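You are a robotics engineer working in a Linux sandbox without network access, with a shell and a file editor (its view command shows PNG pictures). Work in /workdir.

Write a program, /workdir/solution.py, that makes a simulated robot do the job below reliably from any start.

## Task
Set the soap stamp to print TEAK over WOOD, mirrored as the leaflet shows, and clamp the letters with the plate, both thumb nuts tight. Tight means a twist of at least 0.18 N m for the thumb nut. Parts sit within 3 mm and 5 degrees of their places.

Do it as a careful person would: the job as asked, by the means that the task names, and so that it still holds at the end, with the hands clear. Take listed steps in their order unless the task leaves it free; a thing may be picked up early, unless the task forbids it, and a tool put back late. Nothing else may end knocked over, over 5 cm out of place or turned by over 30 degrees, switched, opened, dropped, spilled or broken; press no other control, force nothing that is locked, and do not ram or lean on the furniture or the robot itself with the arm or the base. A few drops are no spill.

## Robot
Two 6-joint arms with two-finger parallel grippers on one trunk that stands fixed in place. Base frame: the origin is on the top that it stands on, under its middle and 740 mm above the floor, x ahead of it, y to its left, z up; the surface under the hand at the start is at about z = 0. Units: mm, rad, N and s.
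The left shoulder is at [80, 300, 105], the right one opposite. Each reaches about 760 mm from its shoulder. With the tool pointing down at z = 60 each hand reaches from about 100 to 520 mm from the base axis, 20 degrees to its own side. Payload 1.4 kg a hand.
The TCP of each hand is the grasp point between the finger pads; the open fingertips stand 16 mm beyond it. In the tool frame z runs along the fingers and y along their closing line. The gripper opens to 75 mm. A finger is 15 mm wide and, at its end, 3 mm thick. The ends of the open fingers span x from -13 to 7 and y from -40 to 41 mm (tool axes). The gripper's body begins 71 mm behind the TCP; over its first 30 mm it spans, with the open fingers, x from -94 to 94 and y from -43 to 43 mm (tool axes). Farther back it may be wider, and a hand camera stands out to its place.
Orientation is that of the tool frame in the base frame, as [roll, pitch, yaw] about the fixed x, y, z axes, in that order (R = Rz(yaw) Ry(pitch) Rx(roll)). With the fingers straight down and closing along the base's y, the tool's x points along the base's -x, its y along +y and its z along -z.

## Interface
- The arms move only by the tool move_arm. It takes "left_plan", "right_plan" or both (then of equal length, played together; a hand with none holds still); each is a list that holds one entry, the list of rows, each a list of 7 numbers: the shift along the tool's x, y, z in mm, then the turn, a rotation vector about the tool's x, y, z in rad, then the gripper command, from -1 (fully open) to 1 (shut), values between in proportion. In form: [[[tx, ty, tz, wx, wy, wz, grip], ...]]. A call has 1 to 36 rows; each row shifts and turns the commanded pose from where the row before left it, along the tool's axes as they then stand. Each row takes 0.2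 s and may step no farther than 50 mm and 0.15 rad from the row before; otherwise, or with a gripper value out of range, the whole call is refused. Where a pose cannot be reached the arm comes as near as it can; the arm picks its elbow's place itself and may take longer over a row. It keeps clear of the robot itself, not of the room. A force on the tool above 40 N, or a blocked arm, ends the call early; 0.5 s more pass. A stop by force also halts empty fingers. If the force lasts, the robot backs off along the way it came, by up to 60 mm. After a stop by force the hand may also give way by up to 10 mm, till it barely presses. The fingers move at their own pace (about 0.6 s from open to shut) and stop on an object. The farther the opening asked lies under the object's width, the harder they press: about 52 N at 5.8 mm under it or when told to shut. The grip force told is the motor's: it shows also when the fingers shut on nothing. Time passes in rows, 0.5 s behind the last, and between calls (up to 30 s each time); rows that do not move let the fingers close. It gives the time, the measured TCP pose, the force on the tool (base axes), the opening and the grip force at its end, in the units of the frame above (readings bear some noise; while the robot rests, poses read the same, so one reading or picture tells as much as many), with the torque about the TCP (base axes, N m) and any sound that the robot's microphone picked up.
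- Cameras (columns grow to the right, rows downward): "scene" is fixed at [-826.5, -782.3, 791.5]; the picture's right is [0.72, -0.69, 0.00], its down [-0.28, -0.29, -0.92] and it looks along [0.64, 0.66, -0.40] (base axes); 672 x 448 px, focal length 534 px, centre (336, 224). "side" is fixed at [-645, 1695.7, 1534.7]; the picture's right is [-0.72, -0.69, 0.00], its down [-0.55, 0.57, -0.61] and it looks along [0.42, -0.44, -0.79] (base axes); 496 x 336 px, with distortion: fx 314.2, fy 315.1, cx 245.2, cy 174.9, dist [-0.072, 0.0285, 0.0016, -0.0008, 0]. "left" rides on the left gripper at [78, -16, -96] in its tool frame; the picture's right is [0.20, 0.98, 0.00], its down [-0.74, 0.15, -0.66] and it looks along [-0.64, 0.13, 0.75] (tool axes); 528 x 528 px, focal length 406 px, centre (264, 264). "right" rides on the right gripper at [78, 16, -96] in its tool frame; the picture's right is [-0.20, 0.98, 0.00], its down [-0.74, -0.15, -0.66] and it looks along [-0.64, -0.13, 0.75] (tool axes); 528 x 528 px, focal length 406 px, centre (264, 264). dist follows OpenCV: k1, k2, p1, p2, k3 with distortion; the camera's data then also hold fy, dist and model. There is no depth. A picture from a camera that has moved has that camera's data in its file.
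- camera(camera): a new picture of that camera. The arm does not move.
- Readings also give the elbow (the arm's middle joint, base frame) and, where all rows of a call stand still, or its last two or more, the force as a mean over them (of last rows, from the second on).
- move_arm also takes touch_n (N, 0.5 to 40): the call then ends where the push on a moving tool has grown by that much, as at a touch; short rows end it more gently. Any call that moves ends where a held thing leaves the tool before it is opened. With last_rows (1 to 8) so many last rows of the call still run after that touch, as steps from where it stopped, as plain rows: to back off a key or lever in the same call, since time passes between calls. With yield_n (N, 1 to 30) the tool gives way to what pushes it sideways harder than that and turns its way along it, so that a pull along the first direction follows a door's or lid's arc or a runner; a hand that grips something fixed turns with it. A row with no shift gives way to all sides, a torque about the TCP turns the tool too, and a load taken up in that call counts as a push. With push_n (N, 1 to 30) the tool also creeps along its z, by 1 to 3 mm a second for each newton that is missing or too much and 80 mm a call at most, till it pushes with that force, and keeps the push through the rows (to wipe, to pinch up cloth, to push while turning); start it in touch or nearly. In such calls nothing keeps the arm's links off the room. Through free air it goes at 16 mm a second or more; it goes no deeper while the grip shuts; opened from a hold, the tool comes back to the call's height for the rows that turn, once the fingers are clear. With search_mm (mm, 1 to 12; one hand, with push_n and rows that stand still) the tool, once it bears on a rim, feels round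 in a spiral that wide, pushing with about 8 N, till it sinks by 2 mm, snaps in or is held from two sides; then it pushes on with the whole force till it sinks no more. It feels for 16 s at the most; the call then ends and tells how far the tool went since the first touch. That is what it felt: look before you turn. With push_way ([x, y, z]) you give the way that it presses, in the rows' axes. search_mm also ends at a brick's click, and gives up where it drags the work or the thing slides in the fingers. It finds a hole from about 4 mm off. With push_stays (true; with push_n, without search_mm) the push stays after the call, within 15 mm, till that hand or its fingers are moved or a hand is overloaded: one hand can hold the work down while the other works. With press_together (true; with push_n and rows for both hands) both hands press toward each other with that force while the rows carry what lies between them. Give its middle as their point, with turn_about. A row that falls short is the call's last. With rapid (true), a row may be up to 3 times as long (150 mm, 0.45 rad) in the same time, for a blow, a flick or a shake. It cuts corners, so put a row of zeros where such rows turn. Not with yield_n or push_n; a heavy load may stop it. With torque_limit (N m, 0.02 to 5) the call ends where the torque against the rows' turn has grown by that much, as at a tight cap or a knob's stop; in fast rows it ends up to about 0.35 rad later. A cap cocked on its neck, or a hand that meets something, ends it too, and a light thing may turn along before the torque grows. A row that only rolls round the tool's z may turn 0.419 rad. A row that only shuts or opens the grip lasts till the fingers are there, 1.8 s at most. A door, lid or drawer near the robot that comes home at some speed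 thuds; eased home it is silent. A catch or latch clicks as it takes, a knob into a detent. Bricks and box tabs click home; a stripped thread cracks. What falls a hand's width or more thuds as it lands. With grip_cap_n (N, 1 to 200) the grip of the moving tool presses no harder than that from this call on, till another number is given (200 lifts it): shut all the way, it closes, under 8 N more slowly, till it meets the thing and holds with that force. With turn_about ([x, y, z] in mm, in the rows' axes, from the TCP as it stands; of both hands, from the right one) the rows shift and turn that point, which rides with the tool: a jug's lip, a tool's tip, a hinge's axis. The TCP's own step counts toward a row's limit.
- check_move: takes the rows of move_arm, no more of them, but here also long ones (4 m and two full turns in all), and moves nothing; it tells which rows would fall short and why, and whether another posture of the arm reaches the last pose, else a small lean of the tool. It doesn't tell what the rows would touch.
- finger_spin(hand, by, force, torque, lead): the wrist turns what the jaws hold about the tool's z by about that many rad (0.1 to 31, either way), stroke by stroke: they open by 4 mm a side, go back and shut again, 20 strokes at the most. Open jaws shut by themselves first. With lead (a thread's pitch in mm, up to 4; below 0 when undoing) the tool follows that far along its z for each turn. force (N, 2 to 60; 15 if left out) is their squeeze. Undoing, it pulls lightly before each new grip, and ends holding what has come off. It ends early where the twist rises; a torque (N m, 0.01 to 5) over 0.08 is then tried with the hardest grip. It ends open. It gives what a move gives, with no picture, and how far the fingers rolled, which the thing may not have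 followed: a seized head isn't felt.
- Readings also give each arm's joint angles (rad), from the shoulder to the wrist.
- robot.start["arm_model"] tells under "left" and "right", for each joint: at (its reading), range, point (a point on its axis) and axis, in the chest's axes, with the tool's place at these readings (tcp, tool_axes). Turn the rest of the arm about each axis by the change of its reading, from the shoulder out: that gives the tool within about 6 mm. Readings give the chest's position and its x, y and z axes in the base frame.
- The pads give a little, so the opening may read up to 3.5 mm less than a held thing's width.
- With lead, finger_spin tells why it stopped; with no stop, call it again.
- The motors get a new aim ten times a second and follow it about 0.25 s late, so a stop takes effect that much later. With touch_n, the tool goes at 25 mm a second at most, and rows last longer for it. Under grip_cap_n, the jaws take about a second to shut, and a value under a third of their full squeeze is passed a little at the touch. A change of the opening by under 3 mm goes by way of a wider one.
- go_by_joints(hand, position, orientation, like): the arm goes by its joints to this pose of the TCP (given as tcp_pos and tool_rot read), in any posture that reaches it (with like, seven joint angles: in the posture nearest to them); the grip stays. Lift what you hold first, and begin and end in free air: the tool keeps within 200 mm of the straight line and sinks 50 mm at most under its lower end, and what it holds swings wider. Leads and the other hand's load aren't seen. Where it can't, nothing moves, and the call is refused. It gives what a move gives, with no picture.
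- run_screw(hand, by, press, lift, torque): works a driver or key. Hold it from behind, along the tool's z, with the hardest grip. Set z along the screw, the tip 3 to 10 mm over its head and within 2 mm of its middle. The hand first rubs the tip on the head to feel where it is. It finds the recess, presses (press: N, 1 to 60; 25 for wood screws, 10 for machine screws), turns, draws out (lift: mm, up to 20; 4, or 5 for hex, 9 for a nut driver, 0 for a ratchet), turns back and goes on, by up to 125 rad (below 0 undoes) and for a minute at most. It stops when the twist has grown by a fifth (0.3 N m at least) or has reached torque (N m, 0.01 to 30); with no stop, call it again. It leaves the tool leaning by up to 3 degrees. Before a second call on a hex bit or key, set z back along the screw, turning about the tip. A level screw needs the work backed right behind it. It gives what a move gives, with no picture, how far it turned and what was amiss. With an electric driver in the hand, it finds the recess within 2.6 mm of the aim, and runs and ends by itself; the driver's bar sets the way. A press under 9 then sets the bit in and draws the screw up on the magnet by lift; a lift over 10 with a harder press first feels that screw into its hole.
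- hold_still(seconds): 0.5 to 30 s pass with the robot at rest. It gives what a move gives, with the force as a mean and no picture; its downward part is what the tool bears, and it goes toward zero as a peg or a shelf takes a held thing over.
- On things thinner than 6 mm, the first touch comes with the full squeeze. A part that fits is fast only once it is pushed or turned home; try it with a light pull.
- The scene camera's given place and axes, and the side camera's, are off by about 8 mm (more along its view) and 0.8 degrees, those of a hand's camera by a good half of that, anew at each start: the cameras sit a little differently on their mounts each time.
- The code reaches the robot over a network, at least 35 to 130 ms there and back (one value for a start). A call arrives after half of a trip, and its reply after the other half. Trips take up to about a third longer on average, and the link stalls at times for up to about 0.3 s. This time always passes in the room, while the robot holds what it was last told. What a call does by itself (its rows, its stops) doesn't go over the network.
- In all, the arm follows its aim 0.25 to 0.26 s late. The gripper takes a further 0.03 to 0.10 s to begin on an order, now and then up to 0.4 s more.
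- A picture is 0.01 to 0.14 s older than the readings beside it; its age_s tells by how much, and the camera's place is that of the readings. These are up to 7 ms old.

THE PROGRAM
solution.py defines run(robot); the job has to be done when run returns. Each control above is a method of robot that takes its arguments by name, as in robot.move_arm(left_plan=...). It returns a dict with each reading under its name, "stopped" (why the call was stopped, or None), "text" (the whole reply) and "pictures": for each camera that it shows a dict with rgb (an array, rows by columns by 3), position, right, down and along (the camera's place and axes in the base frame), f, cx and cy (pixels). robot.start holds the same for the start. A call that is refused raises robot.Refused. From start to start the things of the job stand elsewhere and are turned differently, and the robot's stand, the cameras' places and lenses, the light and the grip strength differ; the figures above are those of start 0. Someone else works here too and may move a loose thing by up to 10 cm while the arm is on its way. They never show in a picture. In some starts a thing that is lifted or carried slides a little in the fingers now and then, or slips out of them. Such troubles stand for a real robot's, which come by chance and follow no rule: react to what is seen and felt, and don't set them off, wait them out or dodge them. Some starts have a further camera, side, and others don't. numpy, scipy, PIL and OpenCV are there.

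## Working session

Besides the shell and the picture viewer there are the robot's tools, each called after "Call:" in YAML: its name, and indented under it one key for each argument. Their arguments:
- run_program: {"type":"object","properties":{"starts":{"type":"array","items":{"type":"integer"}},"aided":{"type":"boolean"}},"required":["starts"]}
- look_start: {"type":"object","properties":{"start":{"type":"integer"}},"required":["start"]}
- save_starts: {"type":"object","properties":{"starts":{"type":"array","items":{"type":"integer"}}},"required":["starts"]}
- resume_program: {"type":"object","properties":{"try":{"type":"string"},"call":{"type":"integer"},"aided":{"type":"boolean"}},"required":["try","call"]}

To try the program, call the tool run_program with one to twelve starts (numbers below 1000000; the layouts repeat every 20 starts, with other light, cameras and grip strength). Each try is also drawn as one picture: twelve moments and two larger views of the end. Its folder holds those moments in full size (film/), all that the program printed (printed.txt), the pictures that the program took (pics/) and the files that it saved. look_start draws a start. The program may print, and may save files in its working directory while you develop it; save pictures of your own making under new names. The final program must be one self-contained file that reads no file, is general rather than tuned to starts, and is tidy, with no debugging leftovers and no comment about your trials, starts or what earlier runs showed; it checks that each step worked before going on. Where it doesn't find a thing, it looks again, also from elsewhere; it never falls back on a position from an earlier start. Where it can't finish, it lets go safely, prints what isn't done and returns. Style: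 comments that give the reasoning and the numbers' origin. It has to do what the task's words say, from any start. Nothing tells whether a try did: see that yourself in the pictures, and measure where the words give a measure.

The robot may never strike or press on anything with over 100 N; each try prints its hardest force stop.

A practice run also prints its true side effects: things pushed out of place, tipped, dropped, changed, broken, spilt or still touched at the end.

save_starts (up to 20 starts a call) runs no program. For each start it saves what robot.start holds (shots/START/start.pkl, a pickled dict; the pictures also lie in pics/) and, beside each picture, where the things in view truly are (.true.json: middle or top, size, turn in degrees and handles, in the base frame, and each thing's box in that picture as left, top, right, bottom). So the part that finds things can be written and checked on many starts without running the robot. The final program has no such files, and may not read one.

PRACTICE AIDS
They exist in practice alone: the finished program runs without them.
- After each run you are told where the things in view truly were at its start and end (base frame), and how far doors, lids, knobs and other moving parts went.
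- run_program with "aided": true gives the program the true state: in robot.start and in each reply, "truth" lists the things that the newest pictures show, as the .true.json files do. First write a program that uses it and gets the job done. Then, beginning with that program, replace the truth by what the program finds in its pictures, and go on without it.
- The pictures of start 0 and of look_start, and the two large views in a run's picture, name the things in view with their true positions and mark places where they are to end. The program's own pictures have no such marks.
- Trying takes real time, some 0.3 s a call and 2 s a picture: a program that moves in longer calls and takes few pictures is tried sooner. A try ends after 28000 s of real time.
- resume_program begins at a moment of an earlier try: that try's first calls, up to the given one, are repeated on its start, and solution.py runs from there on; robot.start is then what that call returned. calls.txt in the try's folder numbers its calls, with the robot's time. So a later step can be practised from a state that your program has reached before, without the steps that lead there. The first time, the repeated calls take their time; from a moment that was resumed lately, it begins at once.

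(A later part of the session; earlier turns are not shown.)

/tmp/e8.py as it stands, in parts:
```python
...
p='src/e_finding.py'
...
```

Call:
run_program:
  starts: [105,124,134,138,120,94,141,142,143,148,149,151]
  aided: true

```text
start 105: the program ran to its end; ended at 1094 s after 508 calls; force stops 0; side effects: none; picture: runs/025_start105/film.png
truly, at the start (base frame, mm): letter t block middle [252.0, -217.0, 26.0], turned 147.0 degrees; letter e block middle [199.0, 218.0, 26.0], turned -5.0 degrees; letter a block middle [460.0, -260.0, 26.0], turned 25.0 degrees; letter k block middle [448.0, 45.0, 26.0], turned -60.0 degrees; letter w block middle [311.0, 286.0, 26.0], turned 45.0 degrees; letter o block middle [369.0, -251.0, 26.0], turned 122.0 degrees; letter o block middle [175.0, 51.0, 26.0], turned -61.0 degrees; letter d block middle [319.0, -356.0, 26.0], turned 161.0 degrees; keeper plate middle [232.0, -30.0, 22.0], turned -90.0 degrees; thumb nut middle [172.0, -96.0, 17.0], turned 96.0 degrees; thumb nut middle [422.0, -21.0, 17.0], turned 123.0 degrees; letter n block middle [402.0, -305.0, 26.0], turned -90.0 degrees; letter i block middle [337.0, 245.0, 26.0], turned 90.0 degrees; letter l block middle [402.0, 190.0, 26.0], turned -90.0 degrees; type holder middle [347.0, -30.0, 24.0], turned -90.0 degrees; stamp board middle [317.0, -30.0, 10.0], turned -90.0 degrees
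truly, at the end (base frame, mm): letter t block middle [363.0, -58.0, 34.0], turned -91.0 degrees; letter e block middle [363.0, -40.0, 34.0], turned -91.0 degrees; letter a block middle [364.0, -22.0, 34.0], turned -90.0 degrees; letter k block middle [364.0, -4.0, 34.0], turned -91.0 degrees; letter w block middle [329.0, -58.0, 34.0], turned -91.0 degrees; letter o block middle [330.0, -40.0, 34.0], turned 89.0 degrees; letter o block middle [330.0, -22.0, 34.0], turned -91.0 degrees; letter d block middle [330.0, -4.0, 34.0], turned -91.0 degrees; keeper plate middle [347.0, -30.0, 27.0], turned -91.0 degrees; thumb nut middle [346.0, -105.0, 38.0], turned 117.0 degrees; thumb nut middle [348.0, 43.0, 38.0], turned 85.0 degrees; letter n block middle [402.0, -305.0, 26.0], turned -90.0 degrees; letter l block middle [402.0, 190.0, 26.0], turned -90.0 degrees; stamp board middle [317.0, -30.0, 10.0], turned -90.0 degrees; type holder middle [347.0, -31.0, 24.0], turned -91.0 degrees; short divider middle [162.0, -330.0, -270.0], turned -90.0 degrees

start 124: the program ran to its end; ended at 1203 s after 581 calls; force stops 0; side effects: none; picture: runs/025_start124/film.png
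truly, at the start (base frame, mm): letter t block middle [289.0, -167.0, 26.0], turned 76.0 degrees; letter e block middle [225.0, 29.0, 26.0], turned -62.0 degrees; letter a block middle [363.0, -283.0, 26.0], turned -49.0 degrees; letter k block middle [347.0, 290.0, 26.0], turned -56.0 degrees; letter w block middle [477.0, 425.0, 26.0], turned -52.0 degrees; letter o block middle [459.0, 29.0, 26.0], turned -93.0 degrees; letter o block middle [493.0, -13.0, 26.0], turned 37.0 degrees; letter d block middle [413.0, -227.0, 26.0], turned -170.0 degrees; keeper plate middle [282.0, 70.0, 22.0], turned -90.0 degrees; thumb nut middle [294.0, 287.0, 17.0], turned 36.0 degrees; thumb nut middle [470.0, 162.0, 17.0], turned -9.0 degrees; letter i block middle [387.0, 345.0, 26.0], turned 90.0 degrees; letter l block middle [452.0, 290.0, 26.0], turned -90.0 degrees; letter n block middle [452.0, -205.0, 26.0], turned -90.0 degrees; type holder middle [397.0, 70.0, 24.0], turned -90.0 degrees; stamp board middle [367.0, 70.0, 10.0], turned -90.0 degrees
truly, at the end (base frame, mm): letter t block middle [414.0, 42.0, 34.0], turned -91.0 degrees; letter e block middle [414.0, 60.0, 34.0], turned -90.0 degrees; letter a block middle [414.0, 78.0, 34.0], turned -91.0 degrees; letter k block middle [414.0, 96.0, 34.0], turned -91.0 degrees; letter w block middle [380.0, 43.0, 34.0], turned -91.0 degrees; letter o block middle [380.0, 79.0, 34.0], turned -91.0 degrees; letter o block middle [380.0, 61.0, 34.0], turned 89.0 degrees; letter d block middle [381.0, 97.0, 34.0], turned -91.0 degrees; keeper plate middle [398.0, 69.0, 27.0], turned -91.0 degrees; thumb nut middle [396.0, -4.0, 38.0], turned 60.0 degrees; thumb nut middle [398.0, 144.0, 38.0], turned 144.0 degrees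; letter i block middle [387.0, 345.0, 26.0], turned 90.0 degrees; letter l block middle [452.0, 290.0, 26.0], turned -90.0 degrees; slat middle [147.0, -715.0, 9.0], turned -92.0 degrees; letter n block middle [452.0, -205.0, 26.0], turned -90.0 degrees; stamp board middle [367.0, 70.0, 10.0], turned -90.0 degrees

start 134: the program ran to its end; ended at 1309 s after 585 calls; force stops 0; side effects: none; picture: runs/025_start134/film.png
truly, at the start (base frame, mm): letter t block middle [139.0, -132.0, 17.0], turned 24.0 degrees; letter e block middle [442.0, -218.0, 26.0], turned 33.0 degrees; letter a block middle [482.0, -238.0, 26.0], turned -142.0 degrees; letter k block middle [471.0, 197.0, 26.0], turned -155.0 degrees; letter w block middle [362.0, 228.0, 26.0], turned 101.0 degrees; letter o block middle [180.0, -161.0, 9.0], turned 63.0 degrees; letter o block middle [516.0, 175.0, 26.0], turned 12.0 degrees; letter d block middle [319.0, -211.0, 26.0], turned 54.0 degrees; keeper plate middle [282.0, -80.0, 22.0], turned -90.0 degrees; thumb nut middle [335.0, 137.0, 17.0], turned 171.0 degrees; thumb nut middle [480.0, -397.0, 17.0], turned -26.0 degrees; letter n block middle [452.0, -355.0, 26.0], turned -90.0 degrees; letter i block middle [387.0, 195.0, 26.0], turned 90.0 degrees; letter l block middle [452.0, 140.0, 26.0], turned -90.0 degrees; type holder middle [397.0, -80.0, 24.0], turned -90.0 degrees; stamp board middle [367.0, -80.0, 10.0], turned -90.0 degrees
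truly, at the end (base frame, mm): letter t block middle [414.0, -107.0, 34.0], turned -90.0 degrees; letter e block middle [414.0, -90.0, 34.0], turned -91.0 degrees; letter a block middle [414.0, -71.0, 34.0], turned -91.0 degrees; letter k block middle [414.0, -54.0, 34.0], turned -90.0 degrees; letter w block middle [380.0, -107.0, 34.0], turned -90.0 degrees; letter o block middle [380.0, -71.0, 34.0], turned -90.0 degrees; letter o block middle [380.0, -89.0, 34.0], turned -91.0 degrees; letter d block middle [380.0, -53.0, 34.0], turned -91.0 degrees; keeper plate middle [397.0, -80.0, 27.0], turned -90.0 degrees; thumb nut middle [398.0, -6.0, 38.0], turned -124.0 degrees; thumb nut middle [396.0, -154.0, 38.0], turned 57.0 degrees; letter i block middle [387.0, 195.0, 26.0], turned 90.0 degrees; stamp board middle [367.0, -80.0, 10.0], turned -90.0 degrees; type holder middle [397.0, -80.0, 24.0], turned -90.0 degrees

start 138: the program ran to its end; ended at 1290 s after 618 calls; force stops 0; side effects: none; picture: runs/025_start138/film.png
truly, at the start (base frame, mm): letter t block middle [195.0, -145.0, 8.0], turned 162.0 degrees; letter e block middle [510.0, 340.0, 26.0], turned -101.0 degrees; letter a block middle [461.0, -96.0, 26.0], turned -65.0 degrees; letter k block middle [242.0, 257.0, 26.0], turned 84.0 degrees; letter w block middle [490.0, 247.0, 26.0], turned -60.0 degrees; letter o block middle [322.0, -192.0, 26.0], turned -101.0 degrees; letter o block middle [186.0, 27.0, 17.0], turned 43.0 degrees; letter d block middle [531.0, -183.0, 17.0], turned 163.0 degrees; keeper plate middle [282.0, 70.0, 22.0], turned -90.0 degrees; thumb nut middle [221.0, -72.0, 17.0], turned 52.0 degrees; thumb nut middle [357.0,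 -248.0, 17.0], turned -175.0 degrees; letter i block middle [387.0, 345.0, 26.0], turned 90.0 degrees; letter l block middle [452.0, 290.0, 26.0], turned -90.0 degrees; letter n block middle [452.0, -205.0, 26.0], turned -90.0 degrees; type holder middle [397.0, 70.0, 24.0], turned -90.0 degrees; stamp board middle [367.0, 70.0, 10.0], turned -90.0 degrees
truly, at the end (base frame, mm): letter t block middle [414.0, 43.0, 34.0], turned -91.0 degrees; letter e block middle [414.0, 62.0, 34.0], turned -90.0 degrees; letter a block middle [414.0, 79.0, 34.0], turned -91.0 degrees; letter k block middle [414.0, 97.0, 34.0], turned -90.0 degrees; letter w block middle [380.0, 43.0, 34.0], turned -91.0 degrees; letter o block middle [380.0, 61.0, 34.0], turned -91.0 degrees; letter o block middle [380.0, 79.0, 34.0], turned 90.0 degrees; letter d block middle [380.0, 98.0, 34.0], turned -91.0 degrees; keeper plate middle [396.0, 70.0, 27.0], turned -91.0 degrees; thumb nut middle [398.0, 144.0, 38.0], turned 118.0 degrees; thumb nut middle [396.0, -4.0, 38.0], turned -151.0 degrees; letter i block middle [387.0, 345.0, 26.0], turned 90.0 degrees; letter l block middle [452.0, 290.0, 26.0], turned -90.0 degrees; slat middle [147.0, -715.0, 9.0], turned -92.0 degrees; letter n block middle [452.0, -205.0, 26.0], turned -90.0 degrees; stamp board middle [367.0, 70.0, 10.0], turned -90.0 degrees

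start 120: the program ran to its end; ended at 1127 s after 489 calls; force stops 0; side effects: none; picture: runs/025_start120/film.png
truly, at the start (base frame, mm): letter t block middle [346.0, -278.0, 26.0], turned 33.0 degrees; letter e block middle [165.0, 0.0, 9.0], turned -94.0 degrees; letter a block middle [421.0, -383.0, 26.0], turned -78.0 degrees; letter k block middle [336.0, -57.0, 26.0], turned -48.0 degrees; letter w block middle [264.0, 120.0, 26.0], turned 81.0 degrees; letter o block middle [235.0, -161.0, 26.0], turned 84.0 degrees; letter o block middle [452.0, 311.0, 26.0], turned 144.0 degrees; letter d block middle [307.0, -222.0, 26.0], turned 122.0 degrees; keeper plate middle [282.0, -30.0, 22.0], turned -90.0 degrees; thumb nut middle [345.0, 149.0, 17.0], turned -12.0 degrees; thumb nut middle [291.0, -264.0, 17.0], turned -5.0 degrees; letter n block middle [452.0, -305.0, 26.0], turned -90.0 degrees; letter i block middle [387.0, 245.0, 26.0], turned 90.0 degrees; letter l block middle [452.0, 190.0, 26.0], turned -90.0 degrees; type holder middle [397.0, -30.0, 24.0], turned -90.0 degrees; stamp board middle [367.0, -30.0, 10.0], turned -90.0 degrees
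truly, at the end (base frame, mm): letter t block middle [415.0, -56.0, 34.0], turned -90.0 degrees; letter e block middle [415.0, -38.0, 34.0], turned -90.0 degrees; letter a block middle [415.0, -20.0, 34.0], turned -90.0 degrees; letter k block middle [415.0, -2.0, 34.0], turned -90.0 degrees; letter w block middle [381.0, -56.0, 34.0], turned -90.0 degrees; letter o block middle [381.0, -39.0, 34.0], turned 90.0 degrees; letter o block middle [381.0, -20.0, 34.0], turned 90.0 degrees; letter d block middle [381.0, -2.0, 34.0], turned -91.0 degrees; keeper plate middle [397.0, -28.0, 27.0], turned -90.0 degrees; thumb nut middle [398.0, 45.0, 38.0], turned 119.0 degrees; thumb nut middle [398.0, -103.0, 38.0], turned -93.0 degrees; letter i block middle [387.0, 245.0, 26.0], turned 90.0 degrees; letter n block middle [452.0, -305.0, 26.0], turned -90.0 degrees; letter l block middle [452.0, 190.0, 26.0], turned -90.0 degrees; slat middle [147.0, -815.0, 9.0], turned -92.0 degrees; stamp board middle [367.0, -30.0, 10.0], turned -90.0 degrees

start 94: the program ran to its end; ended at 1178 s after 505 calls; force stops 0; side effects: none; picture: runs/025_start94/film.png
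truly, at the start (base frame, mm): letter t block middle [139.0, -132.0, 17.0], turned 24.0 degrees; letter e block middle [442.0, -218.0, 26.0], turned 33.0 degrees; letter a block middle [482.0, -238.0, 26.0], turned -142.0 degrees; letter k block middle [471.0, 197.0, 26.0], turned -155.0 degrees; letter w block middle [362.0, 228.0, 26.0], turned 101.0 degrees; letter o block middle [180.0, -161.0, 9.0], turned 63.0 degrees; letter o block middle [516.0, 175.0, 26.0], turned 12.0 degrees; letter d block middle [319.0, -211.0, 26.0], turned 54.0 degrees; keeper plate middle [282.0, -80.0, 22.0], turned -90.0 degrees; thumb nut middle [335.0, 137.0, 17.0], turned 171.0 degrees; thumb nut middle [480.0, -397.0, 17.0], turned -26.0 degrees; letter n block middle [452.0, -355.0, 26.0], turned -90.0 degrees; letter i block middle [387.0, 195.0, 26.0], turned 90.0 degrees; letter l block middle [452.0, 140.0, 26.0], turned -90.0 degrees; type holder middle [397.0, -80.0, 24.0], turned -90.0 degrees; stamp board middle [367.0, -80.0, 10.0], turned -90.0 degrees
truly, at the end (base frame, mm): letter t block middle [414.0, -108.0, 34.0], turned -91.0 degrees; letter e block middle [414.0, -90.0, 34.0], turned -91.0 degrees; letter a block middle [414.0, -71.0, 34.0], turned -91.0 degrees; letter k block middle [415.0, -54.0, 34.0], turned -90.0 degrees; letter w block middle [379.0, -107.0, 34.0], turned -91.0 degrees; letter o block middle [380.0, -71.0, 34.0], turned -91.0 degrees; letter o block middle [380.0, -89.0, 34.0], turned -91.0 degrees; letter d block middle [381.0, -53.0, 34.0], turned -91.0 degrees; keeper plate middle [397.0, -79.0, 27.0], turned -91.0 degrees; thumb nut middle [398.0, -6.0, 38.0], turned 145.0 degrees; thumb nut middle [396.0, -154.0, 38.0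], turned 146.0 degrees; letter n block middle [452.0, -355.0, 26.0], turned -90.0 degrees; letter i block middle [387.0, 195.0, 26.0], turned 90.0 degrees; letter l block middle [452.0, 140.0, 26.0], turned -90.0 degrees; stamp board middle [367.0, -80.0, 10.0], turned -90.0 degrees; type holder middle [397.0, -80.0, 24.0], turned -91.0 degrees

start 141: the program ran to its end; ended at 1257 s after 609 calls; force stops 0; side effects: none; picture: runs/025_start141/film.png
truly, at the start (base frame, mm): letter t block middle [356.0, -193.0, 26.0], turned 103.0 degrees; letter e block middle [295.0, 322.0, 26.0], turned -4.0 degrees; letter a block middle [263.0, -164.0, 26.0], turned -3.0 degrees; letter k block middle [465.0, 237.0, 26.0], turned 164.0 degrees; letter w block middle [258.0, 265.0, 26.0], turned -19.0 degrees; letter o block middle [247.0, 190.0, 26.0], turned -82.0 degrees; letter d block middle [511.0, -143.0, 26.0], turned 102.0 degrees; keeper plate middle [282.0, 70.0, 22.0], turned -90.0 degrees; thumb nut middle [344.0, 302.0, 17.0], turned -29.0 degrees; thumb nut middle [426.0, -294.0, 17.0], turned 138.0 degrees; letter i block middle [387.0, 345.0, 26.0], turned 90.0 degrees; letter l block middle [452.0, 290.0, 26.0], turned -90.0 degrees; letter n block middle [452.0, -205.0, 26.0], turned -90.0 degrees; type holder middle [397.0, 70.0, 24.0], turned -90.0 degrees; stamp board middle [367.0, 70.0, 10.0], turned -90.0 degrees; leaflet middle [632.0, 70.0, 133.0], turned -90.0 degrees
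truly, at the end (base frame, mm): letter t block middle [415.0, 43.0, 34.0], turned -90.0 degrees; letter e block middle [415.0, 61.0, 34.0], turned -90.0 degrees; letter a block middle [415.0, 79.0, 34.0], turned -90.0 degrees; letter k block middle [415.0, 97.0, 34.0], turned -90.0 degrees; letter w block middle [381.0, 43.0, 34.0], turned -90.0 degrees; letter o block middle [381.0, 79.0, 34.0], turned 90.0 degrees; letter o block middle [381.0, 61.0, 34.0], turned -90.0 degrees; letter d block middle [381.0, 97.0, 34.0], turned -90.0 degrees; keeper plate middle [398.0, 69.0, 27.0], turned -90.0 degrees; thumb nut middle [398.0, 144.0, 38.0], turned 179.0 degrees; thumb nut middle [398.0, -4.0, 38.0], turned -123.0 degrees; letter i block middle [387.0, 345.0, 26.0], turned 90.0 degrees; letter l block middle [452.0, 290.0, 26.0], turned -90.0 degrees; slat middle [147.0, -715.0, 9.0], turned -92.0 degrees; stamp board middle [367.0, 70.0, 10.0], turned -90.0 degrees; type holder middle [398.0, 70.0, 24.0], turned -90.0 degrees

start 142: the program ran to its end; ended at 1346 s after 643 calls; force stops 0; side effects: none; picture: runs/025_start142/film.png
truly, at the start (base frame, mm): letter t block middle [461.0, -146.0, 26.0], turned 44.0 degrees; letter e block middle [558.0, 252.0, 8.0], turned -179.0 degrees; letter a block middle [410.0, -375.0, 26.0], turned -125.0 degrees; letter k block middle [498.0, 174.0, 26.0], turned 134.0 degrees; letter w block middle [494.0, 114.0, 26.0], turned 174.0 degrees; letter o block middle [280.0, -339.0, 26.0], turned 86.0 degrees; letter o block middle [202.0, -52.0, 17.0], turned -130.0 degrees; letter d block middle [185.0, -133.0, 17.0], turned 130.0 degrees; keeper plate middle [282.0, -80.0, 22.0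], turned -90.0 degrees; thumb nut middle [457.0, 292.0, 17.0], turned 3.0 degrees; thumb nut middle [322.0, -388.0, 17.0], turned 45.0 degrees; letter n block middle [452.0, -355.0, 26.0], turned -90.0 degrees; letter i block middle [387.0, 195.0, 26.0], turned 90.0 degrees; letter l block middle [452.0, 140.0, 26.0], turned -90.0 degrees; type holder middle [397.0, -80.0, 24.0], turned -90.0 degrees; stamp board middle [367.0, -80.0, 10.0], turned -90.0 degrees
truly, at the end (base frame, mm): letter e block middle [413.0, -90.0, 34.0], turned -90.0 degrees; letter a block middle [414.0, -72.0, 34.0], turned -91.0 degrees; letter k block middle [413.0, -54.0, 34.0], turned -90.0 degrees; letter w block middle [379.0, -108.0, 34.0], turned -90.0 degrees; letter o block middle [380.0, -90.0, 34.0], turned 90.0 degrees; letter o block middle [380.0, -72.0, 34.0], turned -90.0 degrees; letter d block middle [380.0, -54.0, 34.0], turned -90.0 degrees; keeper plate middle [396.0, -80.0, 27.0], turned -90.0 degrees; thumb nut middle [396.0, -155.0, 38.0], turned 116.0 degrees; thumb nut middle [397.0, -7.0, 38.0], turned -90.0 degrees; letter n block middle [452.0, -355.0, 26.0], turned -90.0 degrees; letter i block middle [387.0, 195.0, 26.0], turned 90.0 degrees; letter l block middle [452.0, 140.0, 26.0], turned -90.0 degrees; stamp board middle [367.0, -80.0, 10.0], turned -90.0 degrees; type holder middle [397.0, -81.0, 24.0], turned -90.0 degrees

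start 143: the program ran to its end; ended at 1210 s after 589 calls; force stops 0; side effects: none; picture: runs/025_start143/film.png
truly, at the start (base frame, mm): letter t block middle [347.0, -255.0, 26.0], turned 160.0 degrees; letter e block middle [205.0, 91.0, 17.0], turned -33.0 degrees; letter a block middle [502.0, 5.0, 26.0], turned -171.0 degrees; letter k block middle [343.0, 227.0, 26.0], turned -103.0 degrees; letter w block middle [462.0, 327.0, 26.0], turned -147.0 degrees; letter o block middle [230.0, -214.0, 26.0], turned -59.0 degrees; letter o block middle [181.0, 47.0, 9.0], turned -100.0 degrees; letter d block middle [291.0, -313.0, 26.0], turned -126.0 degrees; keeper plate middle [282.0, -30.0, 22.0], turned -90.0 degrees; thumb nut middle [205.0, -155.0, 10.0], turned 39.0 degrees; thumb nut middle [149.0, -99.0, 8.0], turned -89.0 degrees; letter n block middle [452.0, -305.0, 26.0], turned -90.0 degrees; letter i block middle [387.0, 245.0, 26.0], turned 90.0 degrees; letter l block middle [452.0, 190.0, 26.0], turned -90.0 degrees; type holder middle [397.0, -30.0, 24.0], turned -90.0 degrees; stamp board middle [367.0, -30.0, 10.0], turned -90.0 degrees
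truly, at the end (base frame, mm): letter t block middle [418.0, -55.0, 34.0], turned -90.0 degrees; letter e block middle [418.0, -37.0, 34.0], turned -90.0 degrees; letter a block middle [418.0, -18.0, 34.0], turned -90.0 degrees; letter k block middle [418.0, -1.0, 34.0], turned -90.0 degrees; letter w block middle [384.0, -55.0, 34.0], turned -90.0 degrees; letter o block middle [384.0, -37.0, 34.0], turned -90.0 degrees; letter o block middle [384.0, -19.0, 34.0], turned 90.0 degrees; letter d block middle [384.0, -1.0, 34.0], turned -90.0 degrees; keeper plate middle [401.0, -27.0, 27.0], turned -90.0 degrees; thumb nut middle [401.0, 47.0, 38.0], turned 2.0 degrees; thumb nut middle [401.0, -101.0, 38.0], turned -3.0 degrees; letter i block middle [391.0, 248.0, 26.0], turned 90.0 degrees; letter n block middle [456.0, -302.0, 26.0], turned -90.0 degrees; letter l block middle [456.0, 193.0, 26.0], turned -90.0 degrees; short divider middle [212.0, -330.0, -270.0], turned -90.0 degrees; short divider middle [257.0, -330.0, -270.0], turned -90.0 degrees

start 148: the program ran to its end; ended at 1084 s after 478 calls; force stops 0; side effects: none; picture: runs/025_start148/film.png
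truly, at the start (base frame, mm): letter t block middle [171.0, -108.0, 17.0], turned 163.0 degrees; letter e block middle [485.0, 149.0, 26.0], turned -131.0 degrees; letter a block middle [338.0, -277.0, 26.0], turned 50.0 degrees; letter k block middle [459.0, -34.0, 26.0], turned -125.0 degrees; letter o block middle [338.0, -345.0, 26.0], turned 124.0 degrees; letter o block middle [265.0, 100.0, 26.0], turned 167.0 degrees; letter d block middle [356.0, -195.0, 26.0], turned 81.0 degrees; keeper plate middle [282.0, -30.0, 22.0], turned -90.0 degrees; thumb nut middle [435.0, 284.0, 17.0], turned 142.0 degrees; thumb nut middle [206.0, -169.0, 11.0], turned 112.0 degrees; letter n block middle [452.0, -305.0, 26.0], turned -90.0 degrees; letter i block middle [387.0, 245.0, 26.0], turned 90.0 degrees; letter l block middle [452.0, 190.0, 26.0], turned -90.0 degrees; type holder middle [397.0, -30.0, 24.0], turned -90.0 degrees; stamp board middle [367.0, -30.0, 10.0], turned -90.0 degrees; leaflet middle [632.0, -30.0, 133.0], turned -90.0 degrees
truly, at the end (base frame, mm): letter t block middle [414.0, -57.0, 34.0], turned -91.0 degrees; letter e block middle [414.0, -39.0, 34.0], turned -90.0 degrees; letter a block middle [414.0, -21.0, 34.0], turned -90.0 degrees; letter k block middle [414.0, -3.0, 34.0], turned -91.0 degrees; letter w block middle [380.0, -57.0, 34.0], turned -90.0 degrees; letter o block middle [380.0, -39.0, 34.0], turned -91.0 degrees; letter o block middle [380.0, -21.0, 34.0], turned -92.0 degrees; letter d block middle [380.0, -3.0, 34.0], turned -91.0 degrees; keeper plate middle [396.0, -29.0, 27.0], turned -91.0 degrees; thumb nut middle [398.0, 44.0, 38.0], turned -90.0 degrees; thumb nut middle [396.0, -104.0, 38.0], turned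 -94.0 degrees; letter i block middle [387.0, 245.0, 26.0], turned 90.0 degrees; letter n block middle [452.0, -305.0, 26.0], turned -90.0 degrees; letter l block middle [452.0, 190.0, 26.0], turned -90.0 degrees; slat middle [147.0, -815.0, 9.0], turned -92.0 degrees; stamp board middle [367.0, -30.0, 10.0], turned -90.0 degrees

start 149: the program ran to its end; ended at 1421 s after 627 calls; force stops 0; side effects: none; picture: runs/025_start149/film.png
truly, at the start (base frame, mm): letter e block middle [101.0, -53.0, 17.0], turned 120.0 degrees; letter a block middle [173.0, -121.0, 26.0], turned 17.0 degrees; letter k block middle [174.0, 148.0, 26.0], turned 103.0 degrees; letter w block middle [298.0, 203.0, 26.0], turned -178.0 degrees; letter o block middle [532.0, 221.0, 17.0], turned 154.0 degrees; letter d block middle [418.0, -45.0, 26.0], turned 57.0 degrees; keeper plate middle [232.0, -30.0, 22.0], turned -90.0 degrees; thumb nut middle [407.0, 112.0, 17.0], turned -115.0 degrees; thumb nut middle [256.0, -329.0, 17.0], turned 63.0 degrees; letter n block middle [402.0, -305.0, 26.0], turned -90.0 degrees; letter i block middle [337.0, 245.0, 26.0], turned 90.0 degrees; letter l block middle [402.0, 190.0, 26.0], turned -90.0 degrees; type holder middle [347.0, -30.0, 24.0], turned -90.0 degrees; stamp board middle [317.0, -30.0, 10.0], turned -90.0 degrees; leaflet middle [582.0, -30.0, 133.0], turned -90.0 degrees; long wall middle [287.0, 220.0, -270.0], turned 0.0 degrees
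truly, at the end (base frame, mm): letter t block middle [364.0, -58.0, 34.0], turned -90.0 degrees; letter e block middle [364.0, -40.0, 34.0], turned -90.0 degrees; letter a block middle [364.0, -22.0, 34.0], turned -90.0 degrees; letter k block middle [364.0, -4.0, 34.0], turned -90.0 degrees; letter w block middle [330.0, -58.0, 34.0], turned -90.0 degrees; letter o block middle [330.0, -40.0, 34.0], turned -91.0 degrees; letter o block middle [330.0, -22.0, 34.0], turned -91.0 degrees; letter d block middle [330.0, -4.0, 34.0], turned -91.0 degrees; keeper plate middle [347.0, -30.0, 27.0], turned -90.0 degrees; thumb nut middle [347.0, 43.0, 38.0], turned 60.0 degrees; letter i block middle [337.0, 245.0, 26.0], turned 90.0 degrees; letter n block middle [402.0, -305.0, 26.0], turned -90.0 degrees; letter l block middle [402.0, 190.0, 26.0], turned -90.0 degrees; stamp board middle [317.0, -30.0, 10.0], turned -90.0 degrees; type holder middle [347.0, -31.0, 24.0], turned -90.0 degrees; short divider middle [207.0, -330.0, -270.0], turned -90.0 degrees

start 151: the program ran to its end; ended at 1199 s after 570 calls; force stops 0; side effects: none; picture: runs/025_start151/film.png
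truly, at the start (base frame, mm): letter t block middle [395.0, -146.0, 26.0], turned 157.0 degrees; letter e block middle [310.0, -50.0, 26.0], turned 63.0 degrees; letter a block middle [369.0, -298.0, 26.0], turned 135.0 degrees; letter k block middle [506.0, 0.0, 26.0], turned -94.0 degrees; letter w block middle [322.0, 314.0, 26.0], turned -139.0 degrees; letter o block middle [436.0, -152.0, 26.0], turned 135.0 degrees; letter o block middle [633.0, 323.0, 17.0], turned -61.0 degrees; letter d block middle [307.0, -145.0, 26.0], turned -99.0 degrees; keeper plate middle [282.0, 70.0, 22.0], turned -90.0 degrees; thumb nut middle [457.0, 361.0, 17.0], turned -161.0 degrees; thumb nut middle [319.0, 198.0, 17.0], turned 160.0 degrees; letter i block middle [387.0, 345.0, 26.0], turned 90.0 degrees; letter l block middle [452.0, 290.0, 26.0], turned -90.0 degrees; letter n block middle [452.0, -205.0, 26.0], turned -90.0 degrees; type holder middle [397.0, 70.0, 24.0], turned -90.0 degrees; stamp board middle [367.0, 70.0, 10.0], turned -90.0 degrees
truly, at the end (base frame, mm): letter t block middle [414.0, 43.0, 34.0], turned -90.0 degrees; letter e block middle [414.0, 62.0, 34.0], turned -91.0 degrees; letter a block middle [414.0, 79.0, 34.0], turned -91.0 degrees; letter k block middle [414.0, 97.0, 34.0], turned -90.0 degrees; letter w block middle [380.0, 43.0, 34.0], turned -91.0 degrees; letter o block middle [380.0, 62.0, 34.0], turned -91.0 degrees; letter o block middle [381.0, 79.0, 34.0], turned -90.0 degrees; letter d block middle [380.0, 98.0, 34.0], turned -90.0 degrees; keeper plate middle [397.0, 70.0, 27.0], turned -91.0 degrees; thumb nut middle [397.0, -3.0, 38.0], turned 146.0 degrees; thumb nut middle [398.0, 145.0, 38.0], turned -33.0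 degrees; letter i block middle [387.0, 345.0, 26.0], turned 90.0 degrees; letter l block middle [452.0, 290.0, 26.0], turned -90.0 degrees; slat middle [147.0, -715.0, 9.0], turned -92.0 degrees; letter n block middle [452.0, -205.0, 26.0], turned -90.0 degrees; stamp board middle [367.0, 70.0, 10.0], turned -90.0 degrees
```

```bash
cd /workdir; for r in runs/025_*; do echo "== $r"; grep -E 'SETBACK|END|Trace|stop:' $r/log.txt | cut -c1-150; cat $r/printed.txt | head -3; done
```

```text
== runs/025_start105
[c236 p66 t470] move_arm stop: stopped in row 9 (right hand): the held thing left the tool; the commanded pose is now the measured one | stopped in ro
[c236 p66 t470] SETBACK stopped in row 9 (right hand): the held thing left the tool; the commanded pose is now the measured one
[c447 p92 t890] move_arm stop: stopped in row 7 (right hand): the torque grew by the amount asked; the commanded pose is now the measured one | stoppe
[c503 p96 t1084] move_arm stop: stopped in row 21 (right hand): the torque grew by the amount asked; the commanded pose is now the measured one | stop
[c508 p96 t1094] END real 1982 cpu 75
== runs/025_start120
[c428 p105 t914] move_arm stop: stopped in row 6 (left hand): the torque grew by the amount asked; the commanded pose is now the measured one | stoppe
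[c484 p109 t1116] move_arm stop: stopped in row 25 (right hand): the torque grew by the amount asked; the commanded pose is now the measured one | sto
[c489 p109 t1127] END real 1880 cpu 69
== runs/025_start124
[c127 p43 t259] move_arm stop: stopped in row 8 (right hand): the held thing left the tool; the commanded pose is now the measured one | stopped in ro
[c127 p43 t259] SETBACK stopped in row 8 (right hand): the held thing left the tool; the commanded pose is now the measured one
[c399 p100 t825] move_arm stop: stopped in row 21 (left hand): the torque grew by the amount asked; the commanded pose is now the measured one | stopp
[c405 p100 t839] move_arm stop: stopped in row 4 (left hand): the torque grew by the amount asked; the commanded pose is now the measured one | stoppe
[c413 p102 t852] SETBACK it is not where it was
[c576 p107 t1193] move_arm stop: stopped in row 14 (left hand): the torque grew by the amount asked; the commanded pose is now the measured one | stop
[c581 p107 t1203] END real 2097 cpu 75
== runs/025_start134
[c409 p109 t747] SETBACK the fingers did not close on it
[c426 p113 t785] move_arm stop: None | right hand out of reach, approached as far as the arm can: row 2 (row 2: joint 4 at its end (1 is at the should
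[c426 p113 t785] SETBACK the arm does not get there
[c488 p117 t1000] move_arm stop: stopped in row 4 (right hand): the torque grew by the amount asked; the commanded pose is now the measured one | stop
[c580 p134 t1299] move_arm stop: stopped in row 20 (right hand): the torque grew by the amount asked; the commanded pose is now the measured one | sto
[c585 p134 t1309] END real 2102 cpu 88
== runs/025_start138
[c400 p100 t850] move_arm stop: stopped in row 20 (left hand): the torque grew by the amount asked; the commanded pose is now the measured one | stopp
[c613 p105 t1278] move_arm stop: stopped in row 17 (right hand): the torque grew by the amount asked; the commanded pose is now the measured one | sto
[c618 p105 t1290] END real 2118 cpu 63
== runs/025_start141
[c315 p86 t599] move_arm stop: stopped in row 5 (left hand): the held thing left the tool; the commanded pose is now the measured one | stopped in row
[c315 p86 t599] SETBACK stopped in row 5 (left hand): the held thing left the tool; the commanded pose is now the measured one
[c429 p108 t890] move_arm stop: stopped in row 21 (left hand): the torque grew by the amount asked; the commanded pose is now the measured one | stopp
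[c604 p112 t1247] move_arm stop: stopped in row 14 (left hand): the torque grew by the amount asked; the commanded pose is now the measured one | stop
[c609 p112 t1257] END real 2040 cpu 67
== runs/025_start142
[c57 p27 t134] move_arm stop: stopped in row 18 (right hand): the held thing left the tool; the commanded pose is now the measured one | stopped in ro
[c57 p27 t134] SETBACK stopped in row 18 (right hand): the held thing left the tool; the commanded pose is now the measured one
[c565 p114 t1104] move_arm stop: stopped in row 12 (right hand): the torque grew by the amount asked; the commanded pose is now the measured one | sto
[c638 p122 t1336] move_arm stop: stopped in row 21 (right hand): the torque grew by the amount asked; the commanded pose is now the measured one | sto
[c643 p122 t1346] END real 2256 cpu 80
== runs/025_start143
[c528 p94 t1002] move_arm stop: stopped in row 14 (right hand): the torque grew by the amount asked; the commanded pose is now the measured one | stop
[c584 p98 t1200] move_arm stop: stopped in row 23 (right hand): the torque grew by the amount asked; the commanded pose is now the measured one | stop
[c589 p98 t1210] END real 2030 cpu 65
== runs/025_start148
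[c265 p73 t524] SETBACK that pose is out of reach
[c402 p92 t846] move_arm stop: stopped in row 6 (left hand): the torque grew by the amount asked; the commanded pose is now the measured one | stopped
[c473 p100 t1073] move_arm stop: stopped in row 21 (right hand): the torque grew by the amount asked; the commanded pose is now the measured one | sto
[c478 p100 t1084] END real 1796 cpu 66
== runs/025_start149
[c228 p71 t466] move_arm stop: stopped in row 10 (left hand): the held thing left the tool; the commanded pose is now the measured one | stopped in ro
[c228 p71 t466] SETBACK stopped in row 10 (left hand): the held thing left the tool; the commanded pose is now the measured one
[c313 p92 t647] move_arm stop: stopped in row 23 (left hand): the held thing left the tool; the commanded pose is now the measured one | stopped in ro
[c313 p92 t647] SETBACK stopped in row 23 (left hand): the held thing left the tool; the commanded pose is now the measured one
[c352 p104 t728] move_arm stop: stopped in row 12 (right hand): the held thing left the tool; the commanded pose is now the measured one | stopped in 
[c352 p104 t728] SETBACK stopped in row 12 (right hand): the held thing left the tool; the commanded pose is now the measured one
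[c565 p146 t1206] move_arm stop: stopped in row 20 (left hand): the torque grew by the amount asked; the commanded pose is now the measured one | stop
[c622 p150 t1410] move_arm stop: stopped in row 21 (right hand): the torque grew by the amount asked; the commanded pose is now the measured one | sto
[c627 p150 t1421] END real 2245 cpu 114
== runs/025_start151
[c393 p98 t829] move_arm stop: stopped in row 20 (left hand): the torque grew by the amount asked; the commanded pose is now the measured one | stoppe
[c560 p102 t1180] move_arm stop: stopped in row 21 (left hand): the torque grew by the amount asked; the commanded pose is now the measured one | stop
[c565 p102 t1188] move_arm stop: stopped in row 3 (left hand): the torque grew by the amount asked; the commanded pose is now the measured one | stopp
[c570 p102 t1199] END real 2016 cpu 70
== runs/025_start94
[c176 p54 t350] SETBACK there is no free way
[c198 p60 t395] SETBACK it has slipped out of the fingers
[c199 p60 t396] move_arm stop: stopped in row 2 (right hand): the held thing left the tool; the commanded pose is now the measured one | stopped in ro
[c214 p64 t434] move_arm stop: stopped in row 9 (right hand): the held thing left the tool; the commanded pose is now the measured one | stopped in ro
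[c214 p64 t434] SETBACK stopped in row 9 (right hand): the held thing left the tool; the commanded pose is now the measured one
[c368 p103 t720] SETBACK there is no free way
[c442 p111 t958] move_arm stop: stopped in row 5 (right hand): the torque grew by the amount asked; the commanded pose is now the measured one | stopp
[c500 p115 t1168] move_arm stop: stopped in row 21 (right hand): the torque grew by the amount asked; the commanded pose is now the measured one | sto
[c505 p115 t1178] END real 1942 cpu 81
```

```bash
cd /workdir; cat > /tmp/t12.py <<'E'
import glob,re,sys,numpy as np
np.set_printoptions(precision=1,suppress=True,linewidth=180)
def vec(s): return np.array([float(x) for x in s.split()])
A=[]
for d in sorted(glob.glob('/workdir/runs/%s_*'%sys.argv[1])):
    cur=None
    for l in open(d+'/log.txt'):
        m=re.match(r'\[c(\d+) p(\d+) t\d+\]\s+(over|top|touch|slid|eased|down|straight) \[([^\]]+)\] f \[([^\]]+)\]',l)
        if not m: continue
        if m[3]=='over': cur=dict(run=d[-12:],c=int(m[1]),p=int(m[2]),ev=[]);A.append(cur)
        cur['ev'].append((m[3],vec(m[4]),vec(m[5])))
print(len(A))
ok1=[a for a in A if a['ev'][-1][0]=='straight' and sum(e[0]=='slid' for e in a['ev'])==1]
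ok2=[a for a in A if a['ev'][-1][0]=='straight' and sum(e[0]=='slid' for e in a['ev'])==2]
bad=[a for a in A if a['ev'][-1][0]!='straight']
print(len(ok1),len(ok2),len(bad))
def last(a,k): return [e for e in a['ev'] if e[0] in k][-1]
S=np.array([np.r_[last(a,('top',))[1],last(a,('touch',))[1],last(a,('slid','eased'))[1],last(a,('down',))[1],last(a,('straight',))[1]] for a in ok1])
print('top touch slid down straight');print(np.percentile(S,[0,2,10,50,90,98,100],axis=0));print(S.std(0))
for a in ok2+bad:
    print(a['run'],a['c'],a['p'],' '.join('%s%s'%(e[0][:3],e[1] if e[0] not in('top','over') else e[1][2]) for e in a['ev']))
E
python3 /tmp/t12.py 025
```

```text
97
96 0 1
top touch slid down straight
[[ -1.4  -5.7  -4.4   0.9   2.5  -3.9  -3.   -2.6  -4.   -1.5  -0.9 -10.1  -1.2  -1.2 -10.4]
 [ -1.1  -5.4  -3.9   1.7   2.8  -2.7  -2.5  -2.2  -3.6  -0.7  -0.7  -8.8  -0.9  -0.9  -8.7]
 [ -0.8  -5.1  -2.6   2.3   3.2  -2.3  -1.7  -1.6  -3.   -0.3  -0.3  -8.5  -0.2  -0.1  -8.3]
 [ -0.   -4.3  -0.9   3.1   4.   -1.8  -0.6  -0.4  -1.9   0.9   0.6  -8.    1.5   0.8  -7.7]
 [  0.8  -3.7   1.2   4.    4.8  -1.3   1.    0.8  -0.9   2.2   1.6  -7.5   2.8   2.1  -7.1]
 [  1.1  -3.3   1.8   4.6   5.2  -1.1   1.8   1.3  -0.1   3.1   2.   -7.4   3.9   2.6  -6.8]
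 [  1.2  -2.9   3.1   4.9   5.3  -0.8   3.2   1.5   0.4   3.9   2.4  -7.3   4.    2.8  -6.8]]
[0.6 0.6 1.4 0.7 0.6 0.5 1.1 0.9 0.9 1.  0.7 0.4 1.1 0.9 0.5]
025_start142 174 61 ove5.33 top-0.38 top-0.98 tou[ 2.3  4.3 -1. ] sli[-1.3 -2.5 -0.4] eas[-1.5 -2.4  0.3] dow[ 1.  -0.9 -2.2] sli[-4.5 -2.6 -0.3] eas[-4.3 -2.5 -0.1] dow[-1.1 -1.  -2.4]
```

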